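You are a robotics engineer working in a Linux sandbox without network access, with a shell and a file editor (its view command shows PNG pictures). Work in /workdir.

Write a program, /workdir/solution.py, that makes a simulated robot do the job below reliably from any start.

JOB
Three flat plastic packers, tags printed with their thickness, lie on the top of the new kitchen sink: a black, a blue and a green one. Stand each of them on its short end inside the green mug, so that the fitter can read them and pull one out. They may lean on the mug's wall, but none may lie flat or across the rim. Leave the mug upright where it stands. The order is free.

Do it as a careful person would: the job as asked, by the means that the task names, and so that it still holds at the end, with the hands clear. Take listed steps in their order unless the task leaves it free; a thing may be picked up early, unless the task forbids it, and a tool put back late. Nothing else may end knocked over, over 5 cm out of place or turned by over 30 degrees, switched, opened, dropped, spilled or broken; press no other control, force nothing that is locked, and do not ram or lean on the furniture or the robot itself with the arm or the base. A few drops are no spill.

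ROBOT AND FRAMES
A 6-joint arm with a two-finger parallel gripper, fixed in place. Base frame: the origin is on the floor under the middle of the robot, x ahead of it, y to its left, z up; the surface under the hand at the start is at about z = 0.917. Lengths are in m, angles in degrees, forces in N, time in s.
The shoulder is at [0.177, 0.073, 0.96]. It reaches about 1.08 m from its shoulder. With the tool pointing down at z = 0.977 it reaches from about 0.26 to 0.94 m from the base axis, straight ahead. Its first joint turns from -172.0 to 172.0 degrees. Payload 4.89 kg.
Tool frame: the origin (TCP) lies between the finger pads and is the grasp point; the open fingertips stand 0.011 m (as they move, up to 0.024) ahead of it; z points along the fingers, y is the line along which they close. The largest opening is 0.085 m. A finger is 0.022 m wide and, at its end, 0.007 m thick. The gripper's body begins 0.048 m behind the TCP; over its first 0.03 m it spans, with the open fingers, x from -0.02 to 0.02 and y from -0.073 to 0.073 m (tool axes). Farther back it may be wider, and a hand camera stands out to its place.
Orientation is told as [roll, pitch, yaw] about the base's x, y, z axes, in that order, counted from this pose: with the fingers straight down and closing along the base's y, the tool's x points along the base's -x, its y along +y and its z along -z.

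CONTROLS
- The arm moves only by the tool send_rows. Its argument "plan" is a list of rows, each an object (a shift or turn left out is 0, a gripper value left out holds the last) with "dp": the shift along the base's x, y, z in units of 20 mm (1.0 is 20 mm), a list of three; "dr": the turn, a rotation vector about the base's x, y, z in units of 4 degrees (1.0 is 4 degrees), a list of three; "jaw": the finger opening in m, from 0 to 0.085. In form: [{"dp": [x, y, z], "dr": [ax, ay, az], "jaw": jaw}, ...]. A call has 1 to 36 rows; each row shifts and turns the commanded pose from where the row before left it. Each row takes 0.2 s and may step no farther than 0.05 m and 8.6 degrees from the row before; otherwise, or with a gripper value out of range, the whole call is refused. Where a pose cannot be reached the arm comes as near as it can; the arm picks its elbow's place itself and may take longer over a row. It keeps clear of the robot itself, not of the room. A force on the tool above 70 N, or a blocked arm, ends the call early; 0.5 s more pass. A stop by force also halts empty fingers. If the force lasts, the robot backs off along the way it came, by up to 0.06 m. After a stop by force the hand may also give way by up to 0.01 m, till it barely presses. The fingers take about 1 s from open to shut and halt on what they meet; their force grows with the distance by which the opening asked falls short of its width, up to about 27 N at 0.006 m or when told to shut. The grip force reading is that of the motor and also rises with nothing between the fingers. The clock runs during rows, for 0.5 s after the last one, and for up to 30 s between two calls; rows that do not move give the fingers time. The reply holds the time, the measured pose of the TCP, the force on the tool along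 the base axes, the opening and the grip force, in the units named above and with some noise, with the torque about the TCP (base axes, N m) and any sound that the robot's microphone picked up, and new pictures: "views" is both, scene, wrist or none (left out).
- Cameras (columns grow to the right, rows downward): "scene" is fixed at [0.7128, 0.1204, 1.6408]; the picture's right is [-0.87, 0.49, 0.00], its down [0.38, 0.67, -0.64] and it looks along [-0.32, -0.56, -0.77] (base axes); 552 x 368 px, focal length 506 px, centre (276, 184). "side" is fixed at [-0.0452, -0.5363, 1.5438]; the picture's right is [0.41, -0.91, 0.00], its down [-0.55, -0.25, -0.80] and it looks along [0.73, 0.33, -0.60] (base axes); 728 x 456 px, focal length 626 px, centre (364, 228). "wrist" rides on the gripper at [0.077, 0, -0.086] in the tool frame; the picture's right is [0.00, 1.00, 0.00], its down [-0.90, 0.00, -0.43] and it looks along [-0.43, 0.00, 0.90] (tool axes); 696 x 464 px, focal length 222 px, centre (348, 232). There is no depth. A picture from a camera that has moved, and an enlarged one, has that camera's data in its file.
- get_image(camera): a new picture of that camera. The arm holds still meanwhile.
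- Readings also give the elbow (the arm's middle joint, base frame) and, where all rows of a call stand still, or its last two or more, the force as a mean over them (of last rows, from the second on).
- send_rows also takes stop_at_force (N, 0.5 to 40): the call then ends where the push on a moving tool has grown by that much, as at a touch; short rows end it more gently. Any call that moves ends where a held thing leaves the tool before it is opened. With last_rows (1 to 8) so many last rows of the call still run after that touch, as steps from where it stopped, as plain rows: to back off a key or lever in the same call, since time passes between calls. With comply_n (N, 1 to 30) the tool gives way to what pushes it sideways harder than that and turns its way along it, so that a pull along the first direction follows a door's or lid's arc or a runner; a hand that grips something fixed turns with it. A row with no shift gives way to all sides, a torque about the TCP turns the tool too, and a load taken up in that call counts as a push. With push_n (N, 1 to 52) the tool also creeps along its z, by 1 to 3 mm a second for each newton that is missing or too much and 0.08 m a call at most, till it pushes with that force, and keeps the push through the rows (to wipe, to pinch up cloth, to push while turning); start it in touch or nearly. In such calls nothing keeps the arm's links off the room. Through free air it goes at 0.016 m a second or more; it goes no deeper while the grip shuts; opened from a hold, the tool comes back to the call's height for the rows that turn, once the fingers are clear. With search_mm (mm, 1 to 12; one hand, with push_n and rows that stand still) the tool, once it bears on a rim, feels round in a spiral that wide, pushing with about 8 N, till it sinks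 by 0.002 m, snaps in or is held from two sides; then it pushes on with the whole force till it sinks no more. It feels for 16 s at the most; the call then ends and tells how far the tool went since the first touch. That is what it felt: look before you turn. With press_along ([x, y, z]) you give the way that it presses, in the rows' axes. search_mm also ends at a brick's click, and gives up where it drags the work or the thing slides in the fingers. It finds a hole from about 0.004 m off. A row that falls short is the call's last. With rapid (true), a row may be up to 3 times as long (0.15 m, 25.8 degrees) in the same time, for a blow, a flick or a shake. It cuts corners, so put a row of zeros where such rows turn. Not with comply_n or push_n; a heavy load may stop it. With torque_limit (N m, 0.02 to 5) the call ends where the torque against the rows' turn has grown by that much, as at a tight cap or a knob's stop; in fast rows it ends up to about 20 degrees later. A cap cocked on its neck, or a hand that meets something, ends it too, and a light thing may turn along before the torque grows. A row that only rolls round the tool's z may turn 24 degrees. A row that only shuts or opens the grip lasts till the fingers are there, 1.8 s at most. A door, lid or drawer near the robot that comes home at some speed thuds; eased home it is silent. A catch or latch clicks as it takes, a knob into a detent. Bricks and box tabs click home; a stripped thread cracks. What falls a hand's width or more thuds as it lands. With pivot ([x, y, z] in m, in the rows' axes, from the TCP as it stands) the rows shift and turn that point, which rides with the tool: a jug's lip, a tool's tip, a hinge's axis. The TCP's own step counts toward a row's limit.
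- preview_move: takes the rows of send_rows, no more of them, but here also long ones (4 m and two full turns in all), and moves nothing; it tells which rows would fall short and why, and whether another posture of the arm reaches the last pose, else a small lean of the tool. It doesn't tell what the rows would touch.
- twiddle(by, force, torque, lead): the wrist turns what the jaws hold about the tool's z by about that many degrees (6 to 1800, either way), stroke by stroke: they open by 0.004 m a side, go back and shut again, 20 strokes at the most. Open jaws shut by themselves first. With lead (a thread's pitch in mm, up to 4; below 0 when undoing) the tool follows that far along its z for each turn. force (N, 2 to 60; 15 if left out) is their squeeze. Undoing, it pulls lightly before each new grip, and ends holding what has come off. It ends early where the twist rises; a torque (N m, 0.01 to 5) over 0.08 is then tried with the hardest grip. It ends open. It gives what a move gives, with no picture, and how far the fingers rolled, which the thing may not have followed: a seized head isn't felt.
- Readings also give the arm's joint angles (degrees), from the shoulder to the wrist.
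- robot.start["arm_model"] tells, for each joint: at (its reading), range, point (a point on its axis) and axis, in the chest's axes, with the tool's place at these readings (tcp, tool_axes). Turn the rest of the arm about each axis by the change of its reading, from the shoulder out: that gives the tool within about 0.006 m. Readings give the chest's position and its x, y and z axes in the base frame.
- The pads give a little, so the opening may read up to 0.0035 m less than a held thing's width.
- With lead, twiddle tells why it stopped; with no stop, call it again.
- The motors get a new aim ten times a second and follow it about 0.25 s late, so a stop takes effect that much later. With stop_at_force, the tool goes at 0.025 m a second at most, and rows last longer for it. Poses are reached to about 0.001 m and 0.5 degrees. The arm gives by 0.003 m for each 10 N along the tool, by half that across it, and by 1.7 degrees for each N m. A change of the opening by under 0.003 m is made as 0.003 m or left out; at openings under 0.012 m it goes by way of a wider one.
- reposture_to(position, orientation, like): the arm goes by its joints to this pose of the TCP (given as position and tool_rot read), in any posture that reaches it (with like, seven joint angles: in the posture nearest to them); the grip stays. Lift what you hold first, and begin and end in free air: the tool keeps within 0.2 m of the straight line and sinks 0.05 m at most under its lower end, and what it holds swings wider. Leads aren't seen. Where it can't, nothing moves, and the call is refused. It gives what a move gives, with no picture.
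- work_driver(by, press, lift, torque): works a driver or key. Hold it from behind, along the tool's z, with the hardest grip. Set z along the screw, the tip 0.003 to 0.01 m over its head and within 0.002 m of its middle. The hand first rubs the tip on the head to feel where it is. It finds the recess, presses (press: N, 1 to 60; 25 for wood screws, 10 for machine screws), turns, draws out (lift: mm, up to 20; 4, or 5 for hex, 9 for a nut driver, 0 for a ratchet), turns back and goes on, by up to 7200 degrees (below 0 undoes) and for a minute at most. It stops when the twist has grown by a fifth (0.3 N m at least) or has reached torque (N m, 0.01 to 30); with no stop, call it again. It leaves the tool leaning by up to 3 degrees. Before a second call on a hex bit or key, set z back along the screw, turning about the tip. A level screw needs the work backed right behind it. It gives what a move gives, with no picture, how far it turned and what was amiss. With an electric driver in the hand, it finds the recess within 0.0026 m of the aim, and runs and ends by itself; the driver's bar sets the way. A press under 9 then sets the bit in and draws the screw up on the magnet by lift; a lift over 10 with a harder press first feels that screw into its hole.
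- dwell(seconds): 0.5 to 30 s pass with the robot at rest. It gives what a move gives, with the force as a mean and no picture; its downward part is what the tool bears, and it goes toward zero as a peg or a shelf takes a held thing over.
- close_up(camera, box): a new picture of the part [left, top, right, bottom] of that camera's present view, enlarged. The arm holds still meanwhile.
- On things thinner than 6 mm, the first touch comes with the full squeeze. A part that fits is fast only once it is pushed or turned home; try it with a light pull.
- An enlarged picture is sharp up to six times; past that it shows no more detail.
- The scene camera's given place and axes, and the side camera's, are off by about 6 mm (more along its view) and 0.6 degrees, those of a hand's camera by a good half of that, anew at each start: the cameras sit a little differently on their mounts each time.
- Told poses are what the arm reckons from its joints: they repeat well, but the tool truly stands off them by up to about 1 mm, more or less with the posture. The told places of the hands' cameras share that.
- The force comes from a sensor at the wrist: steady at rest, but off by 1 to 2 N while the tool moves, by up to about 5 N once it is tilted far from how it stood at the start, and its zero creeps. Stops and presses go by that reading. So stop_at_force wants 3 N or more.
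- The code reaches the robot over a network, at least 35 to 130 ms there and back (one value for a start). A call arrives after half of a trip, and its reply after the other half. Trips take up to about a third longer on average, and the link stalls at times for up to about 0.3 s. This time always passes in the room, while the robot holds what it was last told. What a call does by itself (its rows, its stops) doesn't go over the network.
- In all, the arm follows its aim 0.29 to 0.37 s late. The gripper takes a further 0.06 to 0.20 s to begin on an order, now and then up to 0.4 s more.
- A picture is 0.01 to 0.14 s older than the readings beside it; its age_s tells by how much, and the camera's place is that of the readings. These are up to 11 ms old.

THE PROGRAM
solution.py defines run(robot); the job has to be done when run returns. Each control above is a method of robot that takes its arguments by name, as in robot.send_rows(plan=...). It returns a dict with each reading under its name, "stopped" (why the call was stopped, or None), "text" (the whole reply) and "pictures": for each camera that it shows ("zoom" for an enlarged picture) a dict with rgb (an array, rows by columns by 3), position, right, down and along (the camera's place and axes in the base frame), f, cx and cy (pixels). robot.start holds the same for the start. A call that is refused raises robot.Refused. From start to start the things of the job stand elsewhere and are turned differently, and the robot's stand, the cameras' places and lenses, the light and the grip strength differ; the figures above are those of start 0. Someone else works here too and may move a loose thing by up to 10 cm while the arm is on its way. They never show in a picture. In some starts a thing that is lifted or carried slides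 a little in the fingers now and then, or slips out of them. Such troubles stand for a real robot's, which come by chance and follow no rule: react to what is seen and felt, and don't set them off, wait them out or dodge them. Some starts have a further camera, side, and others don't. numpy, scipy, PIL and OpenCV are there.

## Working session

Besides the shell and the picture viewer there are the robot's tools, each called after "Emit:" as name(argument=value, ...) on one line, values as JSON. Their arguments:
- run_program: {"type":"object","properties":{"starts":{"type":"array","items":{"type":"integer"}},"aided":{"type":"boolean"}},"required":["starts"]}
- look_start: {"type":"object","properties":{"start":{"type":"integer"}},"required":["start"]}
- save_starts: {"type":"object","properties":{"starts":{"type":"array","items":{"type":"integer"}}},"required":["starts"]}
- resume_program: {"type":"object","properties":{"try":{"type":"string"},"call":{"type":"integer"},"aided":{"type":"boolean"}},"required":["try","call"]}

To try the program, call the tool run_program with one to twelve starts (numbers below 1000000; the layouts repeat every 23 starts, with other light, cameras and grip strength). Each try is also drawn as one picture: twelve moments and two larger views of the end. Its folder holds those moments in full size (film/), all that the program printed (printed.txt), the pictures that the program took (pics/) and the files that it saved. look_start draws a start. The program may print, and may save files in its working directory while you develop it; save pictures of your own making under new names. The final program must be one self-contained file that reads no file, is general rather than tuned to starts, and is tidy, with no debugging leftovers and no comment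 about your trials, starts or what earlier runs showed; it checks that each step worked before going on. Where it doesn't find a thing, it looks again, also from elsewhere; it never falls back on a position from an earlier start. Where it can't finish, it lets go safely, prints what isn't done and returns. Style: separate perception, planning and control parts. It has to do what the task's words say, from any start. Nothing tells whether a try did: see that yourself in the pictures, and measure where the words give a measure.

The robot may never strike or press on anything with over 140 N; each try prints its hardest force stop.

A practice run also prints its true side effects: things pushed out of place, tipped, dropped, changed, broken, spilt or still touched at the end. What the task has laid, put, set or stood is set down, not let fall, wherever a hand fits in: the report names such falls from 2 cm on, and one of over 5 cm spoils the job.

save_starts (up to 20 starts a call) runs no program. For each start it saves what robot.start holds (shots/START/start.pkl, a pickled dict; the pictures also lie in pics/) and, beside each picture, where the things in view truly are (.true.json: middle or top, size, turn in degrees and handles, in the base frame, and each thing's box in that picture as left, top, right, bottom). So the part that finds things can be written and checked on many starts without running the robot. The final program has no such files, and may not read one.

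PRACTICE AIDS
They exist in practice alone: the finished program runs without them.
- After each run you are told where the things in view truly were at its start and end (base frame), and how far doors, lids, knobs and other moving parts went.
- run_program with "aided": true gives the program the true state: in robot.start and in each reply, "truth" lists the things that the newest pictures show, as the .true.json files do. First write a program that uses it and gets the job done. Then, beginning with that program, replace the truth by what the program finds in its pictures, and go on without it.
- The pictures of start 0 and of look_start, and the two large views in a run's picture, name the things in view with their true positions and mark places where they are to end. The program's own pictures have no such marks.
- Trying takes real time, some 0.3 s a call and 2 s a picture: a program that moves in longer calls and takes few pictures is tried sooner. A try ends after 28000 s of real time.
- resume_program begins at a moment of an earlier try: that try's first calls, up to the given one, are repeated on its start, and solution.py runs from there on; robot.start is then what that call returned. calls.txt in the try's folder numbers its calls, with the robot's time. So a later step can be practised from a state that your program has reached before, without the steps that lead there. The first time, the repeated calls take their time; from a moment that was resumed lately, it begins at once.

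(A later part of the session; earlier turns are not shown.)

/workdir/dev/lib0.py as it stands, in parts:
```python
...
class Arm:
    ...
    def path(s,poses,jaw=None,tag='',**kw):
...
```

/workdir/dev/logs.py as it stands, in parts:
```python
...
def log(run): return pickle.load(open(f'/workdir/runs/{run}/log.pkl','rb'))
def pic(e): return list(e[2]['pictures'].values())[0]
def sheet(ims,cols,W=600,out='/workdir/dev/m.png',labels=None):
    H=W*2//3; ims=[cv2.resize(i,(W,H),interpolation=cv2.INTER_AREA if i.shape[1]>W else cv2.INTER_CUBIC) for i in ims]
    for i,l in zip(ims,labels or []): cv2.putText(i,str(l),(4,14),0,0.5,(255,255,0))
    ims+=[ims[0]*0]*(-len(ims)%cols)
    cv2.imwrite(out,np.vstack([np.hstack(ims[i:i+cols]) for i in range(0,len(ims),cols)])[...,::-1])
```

```bash
cd /workdir; cat dev/aided_job.py dev/common.py dev/logs.py dev/t_plan.py dev/build.sh; nproc; free -g
```

```text
import pickle
COL={'six':'black','five':'blue','four':'green'}
class Spy:
    def __init__(s,robot): s.r=robot; s.start=robot.start; s.log=[]; s.last=robot.start; s.tag=''; s.truth={}; s.note(robot.start)
    def note(s,r):
        for t in r.get('truth') or []: s.truth[t['name']]=t
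    def __getattr__(s,name):
        f=getattr(s.r,name)
        def g(**kw):
            r=f(**kw); s.note(r)
            if 'time_s' in r:
                s.last=r
                print('  ',name[:5],len(kw.get('plan',[])),r['time_s'],r['position'],r['tool_rot'],'F',r['contact_force'],'w',r['gripper_width'],r['grasp_force'],r['stopped'] or '', [l for l in r['text'].split('\n') if 'sound' in l or 'heard' in l] or '')
            if r.get('pictures'): s.log.append((s.tag,s.last,r))
            return r
        return g
def run(robot):
    robot=Spy(robot)
    try: job(robot)
    finally: pickle.dump(robot.log,open('log.pkl','wb'))
def job(robot):
    model=ArmModel(robot.start); hand=Hand(robot,model)
    def see(tag,cam='wrist'):
        robot.tag=tag; hand.picture(cam)
        print(tag,[(k[:4],v.get('centre',v.get('top')),v.get('yaw'),v.get('tilt')) for k,v in sorted(robot.truth.items()) if 'packer' in k or 'mug'==k])
    def packers(): return {COL[k.split()[0]]:Packer(COL[k.split()[0]],at_height(v['centre'],0.917),v['yaw']) for k,v in robot.truth.items() if 'packer' in k}
    def getmug():
        if 'mug' in robot.truth:
            m=robot.truth['mug']; return Mug(at_height(m['centre']-0.019*heading(m['yaw']),0.917),np.array([m['yaw']]))
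        return Mug(at_height(robot.truth['mug2']['top'],0.917))
    P=packers()
    mid=np.mean([p.centre for p in P.values()],0)
    room=Room(0.917,0.92,None); pl=Planner(model,room)
    for side,ti,he,ah in ((0,-12,0.19,-0.10),(75,10,0.13,0.03),(-75,10,0.13,0.03)):
        r=pl.look(hand.pose,hand.joints,mid,[side],ti,he,ah)
        hand.follow(r.path); see('survey'); room.mug=getmug()
    slots=[Slot(0.014,9),Slot(0.001,12),Slot(-0.011,15)]
    todo=['green','blue','black']
    for slot in slots:
        c=todo.pop(0)
        for attempt in range(3):
            P=packers(); room.mug=getmug(); p=P[c]
            g=pl.grasps(hand.pose,hand.joints,p,[P[o] for o in todo])[0]
            hand.follow(g.route.path,opening=APPROACH_OPENING); see('hover '+c)
            if level_distance(packers()[c].centre,p.centre)<0.003: break
        hand.move(g.pose.shifted(0.004*UP)); f0=hand.rest(); see('near '+c)
        hand.move(g.pose.shifted(-0.004*UP),step=0.001,guard=TOUCH_FORCE); f=hand.rest()-f0
        e=hand.pose.to_base(fingertip_edge(APPROACH_OPENING)); print('touch',c,e,f,e[2]+f[2]*GIVE)
        goal=g.pose.shifted((e[2]+max(f[2],0)*GIVE-0.917+0.0014)*UP)
        hand.move(goal); hand.rest(); hand.set_jaws(0.020); hand.rest()
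        pose=hand.pose
        hold=Hold(c,(at_height(p.centre+0.05*heading(p.azimuth if abs(wrap(p.azimuth-pose.azimuth))<90 else p.azimuth+180),0.917)-pose.position)@pose.axes*[1,0,1],90-pose.tilt)
        hand.move(pose.shifted(CARRY*UP),step=0.008); see('lift '+c)
        r=pl.carry(hand.pose,hand.joints,hold,mid)
        ok=hand.follow(r.path); see('entry '+c)
        if not ok or not hand.holding: print('LOST',hand.reply['text']); see('lost','scene'); hand.rest(); return
        print('hold centre',hand.pose.to_base(hold.centre+hold.face*THICKNESS[c]/2).round(4))
        az=hand.pose.azimuth; mug=room.mug=getmug()
        hand.follow(insertion(hold,mug,az,slot,[0.108]))
        hand.follow(insertion(hold,mug,az,slot,np.arange(0.104,0.05,-0.004)),guard=TOUCH_FORCE); see('half '+c)
        hand.follow(insertion(hold,mug,az,slot,np.arange(0.048,0.004,-0.004)),guard=TOUCH_FORCE); f0=hand.rest()
        hand.follow(insertion(hold,mug,az,slot,np.arange(0.006,-0.005,-0.001)),guard=TOUCH_FORCE); f=hand.rest()-f0
        print('floor',hand.pose.to_base(hold.foot).round(4),f); see('down '+c)
        hand.move(hand.pose.shifted(max(f[2],0)*GIVE*UP)); hand.rest()
        hand.set_jaws(RELEASE_OPENING); hand.rest()
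        pose=hand.pose
        hand.move(pose.shifted(-0.035*pose.axes[:,2]+0.01*UP),step=0.008)
        hand.move(entry_pose(hold,mug,az,0.0).shifted(0.02*heading(az)-0.01*UP),opening=0.085); see('after '+c)
    see('end','scene')
import pickle, json, numpy as np, glob
def load(n):
    s=pickle.load(open(f'/workdir/shots/{n}/start.pkl','rb'))
    t={}
    for f in glob.glob(f'/workdir/shots/{n}/pics/*.true.json'):
        for th in json.load(open(f))['things']:
            t[th['name']]=th
    return s,t
import cv2
def proj(c,P):
    P=np.asarray(P,float)-c['position']
    z=P@c['along']
    return np.stack([c['cx']+c['f']*(P@c['right'])/z, c['cy']+c['f']*(P@c['down'])/z],-1), z
D=np.array([1,-1,0])/2**.5; S=np.array([1,1,0])/2**.5
def rect(c,z=0.917,res=0.002,d0=0.3,d1=1.15,s0=-0.15,s1=0.55):
    dd,ss=np.meshgrid(np.arange(d1,d0,-res),np.arange(s1,s0,-res),indexing='ij')
    P=dd[...,None]*D+ss[...,None]*S+np.array([0,0,z])
    uv,zz=proj(c,P); uv[zz<0]=-10
    return cv2.remap(c['rgb'],(uv[...,0]-.5).astype('f4'),(uv[...,1]-.5).astype('f4'),cv2.INTER_LINEAR)
import pickle,glob,numpy as np,cv2
def log(run): return pickle.load(open(f'/workdir/runs/{run}/log.pkl','rb'))
def pic(e): return list(e[2]['pictures'].values())[0]
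def sheet(ims,cols,W=600,out='/workdir/dev/m.png',labels=None):
    H=W*2//3; ims=[cv2.resize(i,(W,H),interpolation=cv2.INTER_AREA if i.shape[1]>W else cv2.INTER_CUBIC) for i in ims]
    for i,l in zip(ims,labels or []): cv2.putText(i,str(l),(4,14),0,0.5,(255,255,0))
    ims+=[ims[0]*0]*(-len(ims)%cols)
    cv2.imwrite(out,np.vstack([np.hstack(ims[i:i+cols]) for i in range(0,len(ims),cols)])[...,::-1])
import sys,time; sys.path.insert(0,'/workdir/dev')
from common import load
from pl import *
COL={'six':'black','five':'blue','four':'green'}
def truth(n):
    t={}
    for m in (n%23,n%23+23):
        try: t.update(load(m)[1])
        except Exception: pass
    P={COL[k.split()[0]]:Packer(COL[k.split()[0]],at_height(v['centre'],0.917),v['yaw']) for k,v in t.items() if 'packer' in k}
    return P,Mug(at_height(t['mug2']['top'],0.917))
if __name__=='__main__':
  for n in range(23):
    s,_=load(n); P,mug=truth(n); t0=time.time()
    model=ArmModel(s); room=Room(0.917,max(level_distance(mug.base),max(level_distance(p.centre) for p in P.values()))+0.06,mug)
    pl=Planner(model,room); pose=Pose.read(s); q=model.joints_of(s)
    mid=np.mean([p.centre for p in P.values()],0); out=[]
    for side,ti,he,ah in ((0,-12,0.19,-0.10),(75,10,0.13,0.03),(-75,10,0.13,0.03)):
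        r=pl.look(pose,q,mid,[side],ti,he,ah)
        if r is None: out.append('LOOK?'); continue
        pose,q=r.path[-1],r.joints; out.append('L%d/%.0f(%.2f)'%(len(r.path),r.gap*1e3,level_distance(pose.position,mid)))
    for c,p in P.items():
        g=pl.grasps(pose,q,p,[o for o in P.values() if o is not p])
        if not g: out.append('NOGRASP'); continue
        out.append(c+':'+','.join('%.1f'%x.cost for x in g)); g=g[0]
        out.append('n%d gap%.0f q6=%.0f sk%.0f t%.0f'%(len(g.route.path),g.route.gap*1e3,g.route.joints[-1],wrap(g.pose.azimuth-p.azimuth,180),g.pose.tilt))
        h=Hold(c,np.zeros(3),90-g.pose.tilt); h.foot=fingertip_edge(0.028)+h.along*0.09
        r=pl.carry(g.route.path[-1],g.route.joints,h,mid)
        if r is None: out.append('NOCARRY'); continue
        out.append('C%d/%.0f'%(len(r.path),r.gap*1e3)); pose,q=r.path[-1],r.joints
        i=pl.check(insertion(h,mug,pose.azimuth,Slot(0.014,10),np.linspace(0.1,0,8)),q,h,True)
        out.append('I%.0f |'%(i.gap*1e3) if i else 'NOINS')
    print(n,'%.1fs'%(time.time()-t0),' '.join(out))
cd /workdir; cat src/a_head.py src/b_see.py src/c_plan.py src/d_ctl.py src/e_job.py > ${1:-solution.py}
2
               total        used        free      shared  buff/cache   available
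Mem:               3           0           3           0           0           3
Swap:              0           0           0
```

```bash
cd /workdir/dev; cat > v.py <<'E'
from logs import *
L=log('005_start3')
print([e[0] for e in L])
idx=list(range(0,10))+[len(L)-2,len(L)-1]
sheet([pic(L[i])['rgb'] for i in idx],3,W=600,labels=[L[i][0] for i in idx])
print(pic(L[0]).keys())
E
python3 v.py
```

```text
['survey', 'survey', 'survey', 'hover green', 'hover green', 'near green', 'lift green', 'entry green', 'half green', 'down green', 'after green', 'hover blue', 'near blue', 'lift blue', 'entry blue', 'half blue', 'down blue', 'after blue', 'hover black', 'near black', 'lift black', 'entry black', 'half black', 'down black', 'after black', 'end']
dict_keys(['position', 'right', 'down', 'along', 'f', 'cx', 'cy', 'age_s', 'rgb'])
```

View /workdir/dev/m.png

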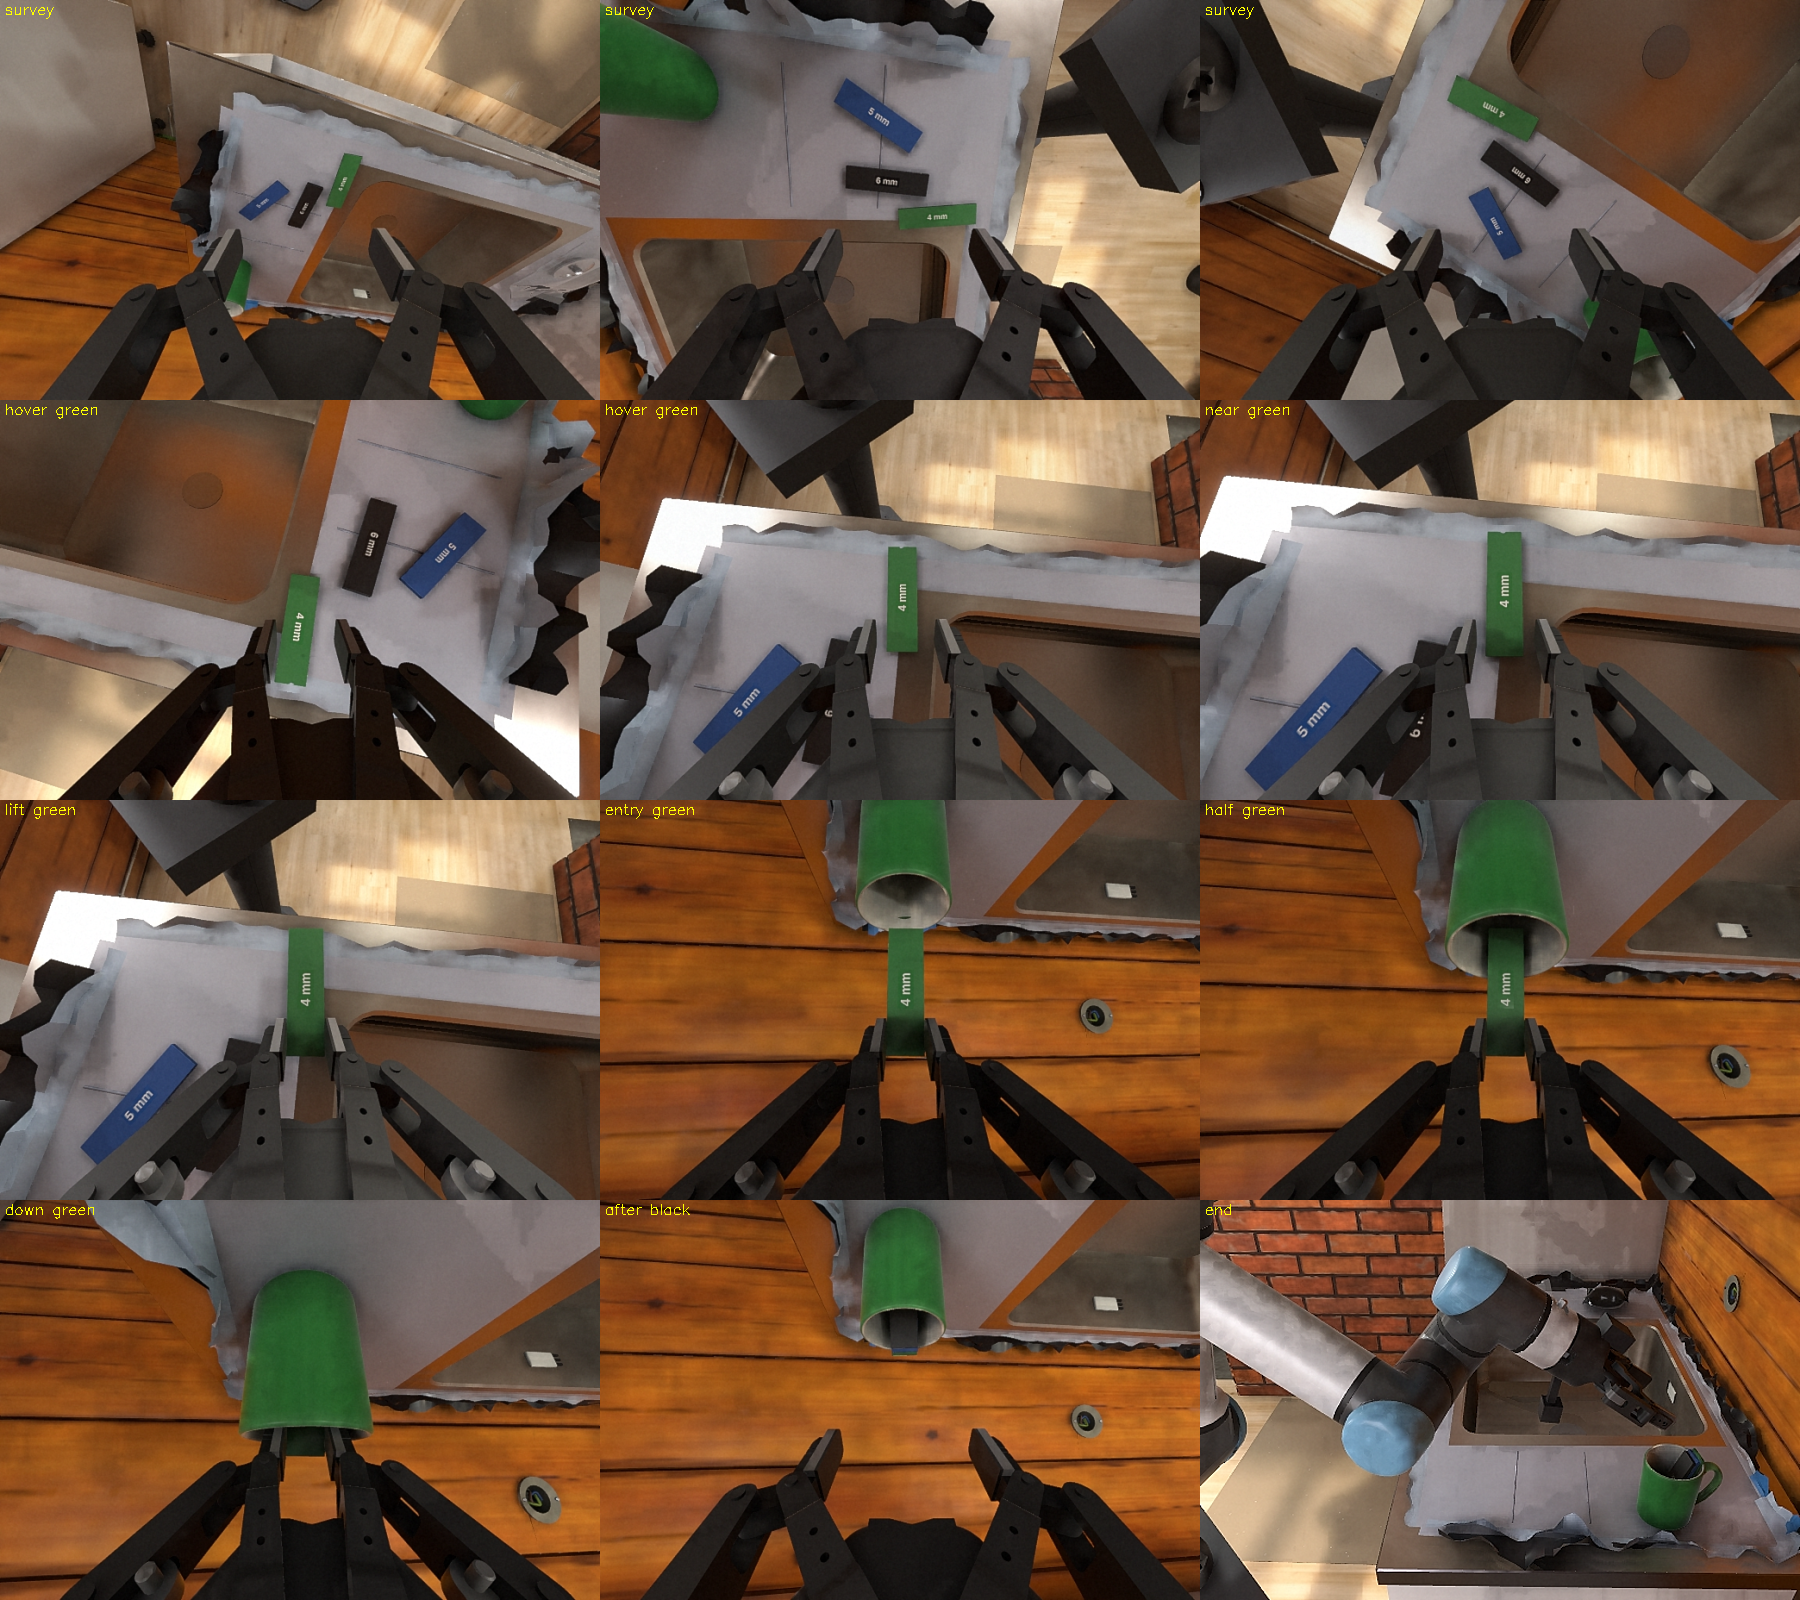

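View /workdir/start0/pics/000_scene.png

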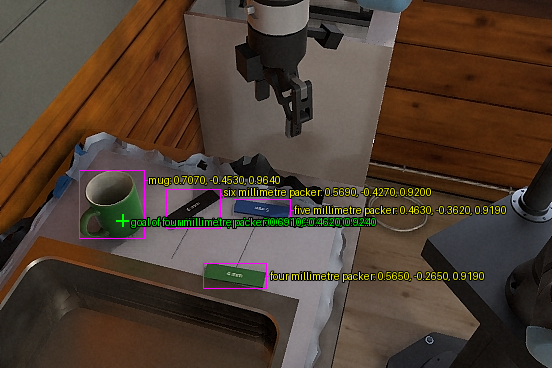

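```bash
cd /workdir/dev; cat > v.py <<'E'
from logs import *
import os,collections
G=collections.defaultdict(list)
for r in sorted(os.listdir('/workdir/runs')):
    if not os.path.exists(f'/workdir/runs/{r}/log.pkl'): continue
    for e in log(r):
        if 'wrist' in e[2]['pictures']:
            w=e[1]['gripper_width']; k=min((0.085,0.042,0.028,0.02),key=lambda x:abs(x-w))
            G[k].append(pic(e)['rgb'])
ims=[]
for k in (0.085,0.042,0.028):
    a=np.percentile(np.array(G[k][:60]).max(-1),85,axis=0).astype('u1')
    a=cv2.cvtColor(a,cv2.COLOR_GRAY2RGB)[200:]
    a=cv2.resize(a,None,fx=2,fy=2)
    for x in range(0,696,50): cv2.line(a,(2*x,0),(2*x,528),(0,160,255),1); cv2.putText(a,str(x),(2*x,12),0,0.45,(255,0,0))
    for y in range(200,464,50): cv2.line(a,(0,2*y-400),(1392,2*y-400),(0,160,255),1); cv2.putText(a,str(y),(0,2*y-388),0,0.45,(255,0,0))
    ims.append(a); print(k,len(G[k]))
cv2.imwrite('m.png',np.vstack(ims)[...,::-1])
E
python3 v.py; ls ../runs/005_start8 ../runs/005_start14; tail -c 1500 ../runs/005_start8/calls.txt
```

```text
0.085 64
0.042 66
0.028 104
../runs/005_start14:
calls.txt
film
film.png
log.pkl
pics
printed.txt
solution.py

../runs/005_start8:
calls.txt
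film
film.png
log.pkl
pics
printed.txt
solution.py
1 3.7 s send_rows
2 3.8 s get_image
3 10.1 s send_rows
4 10.2 s get_image
5 18.1 s send_rows
6 18.2 s get_image
7 21.1 s send_rows
8 21.2 s get_image
9 23.3 s send_rows
10 23.4 s get_image
11 24.8 s send_rows
12 25.9 s dwell
13 26.0 s get_image
14 27.9 s send_rows
15 29.0 s dwell
16 30.0 s send_rows
17 31.1 s dwell
18 33.2 s send_rows
19 34.2 s dwell
20 35.9 s send_rows
21 36.0 s get_image
22 39.0 s send_rows
23 39.1 s get_image
24 39.2 s get_image
25 40.3 s dwell
```

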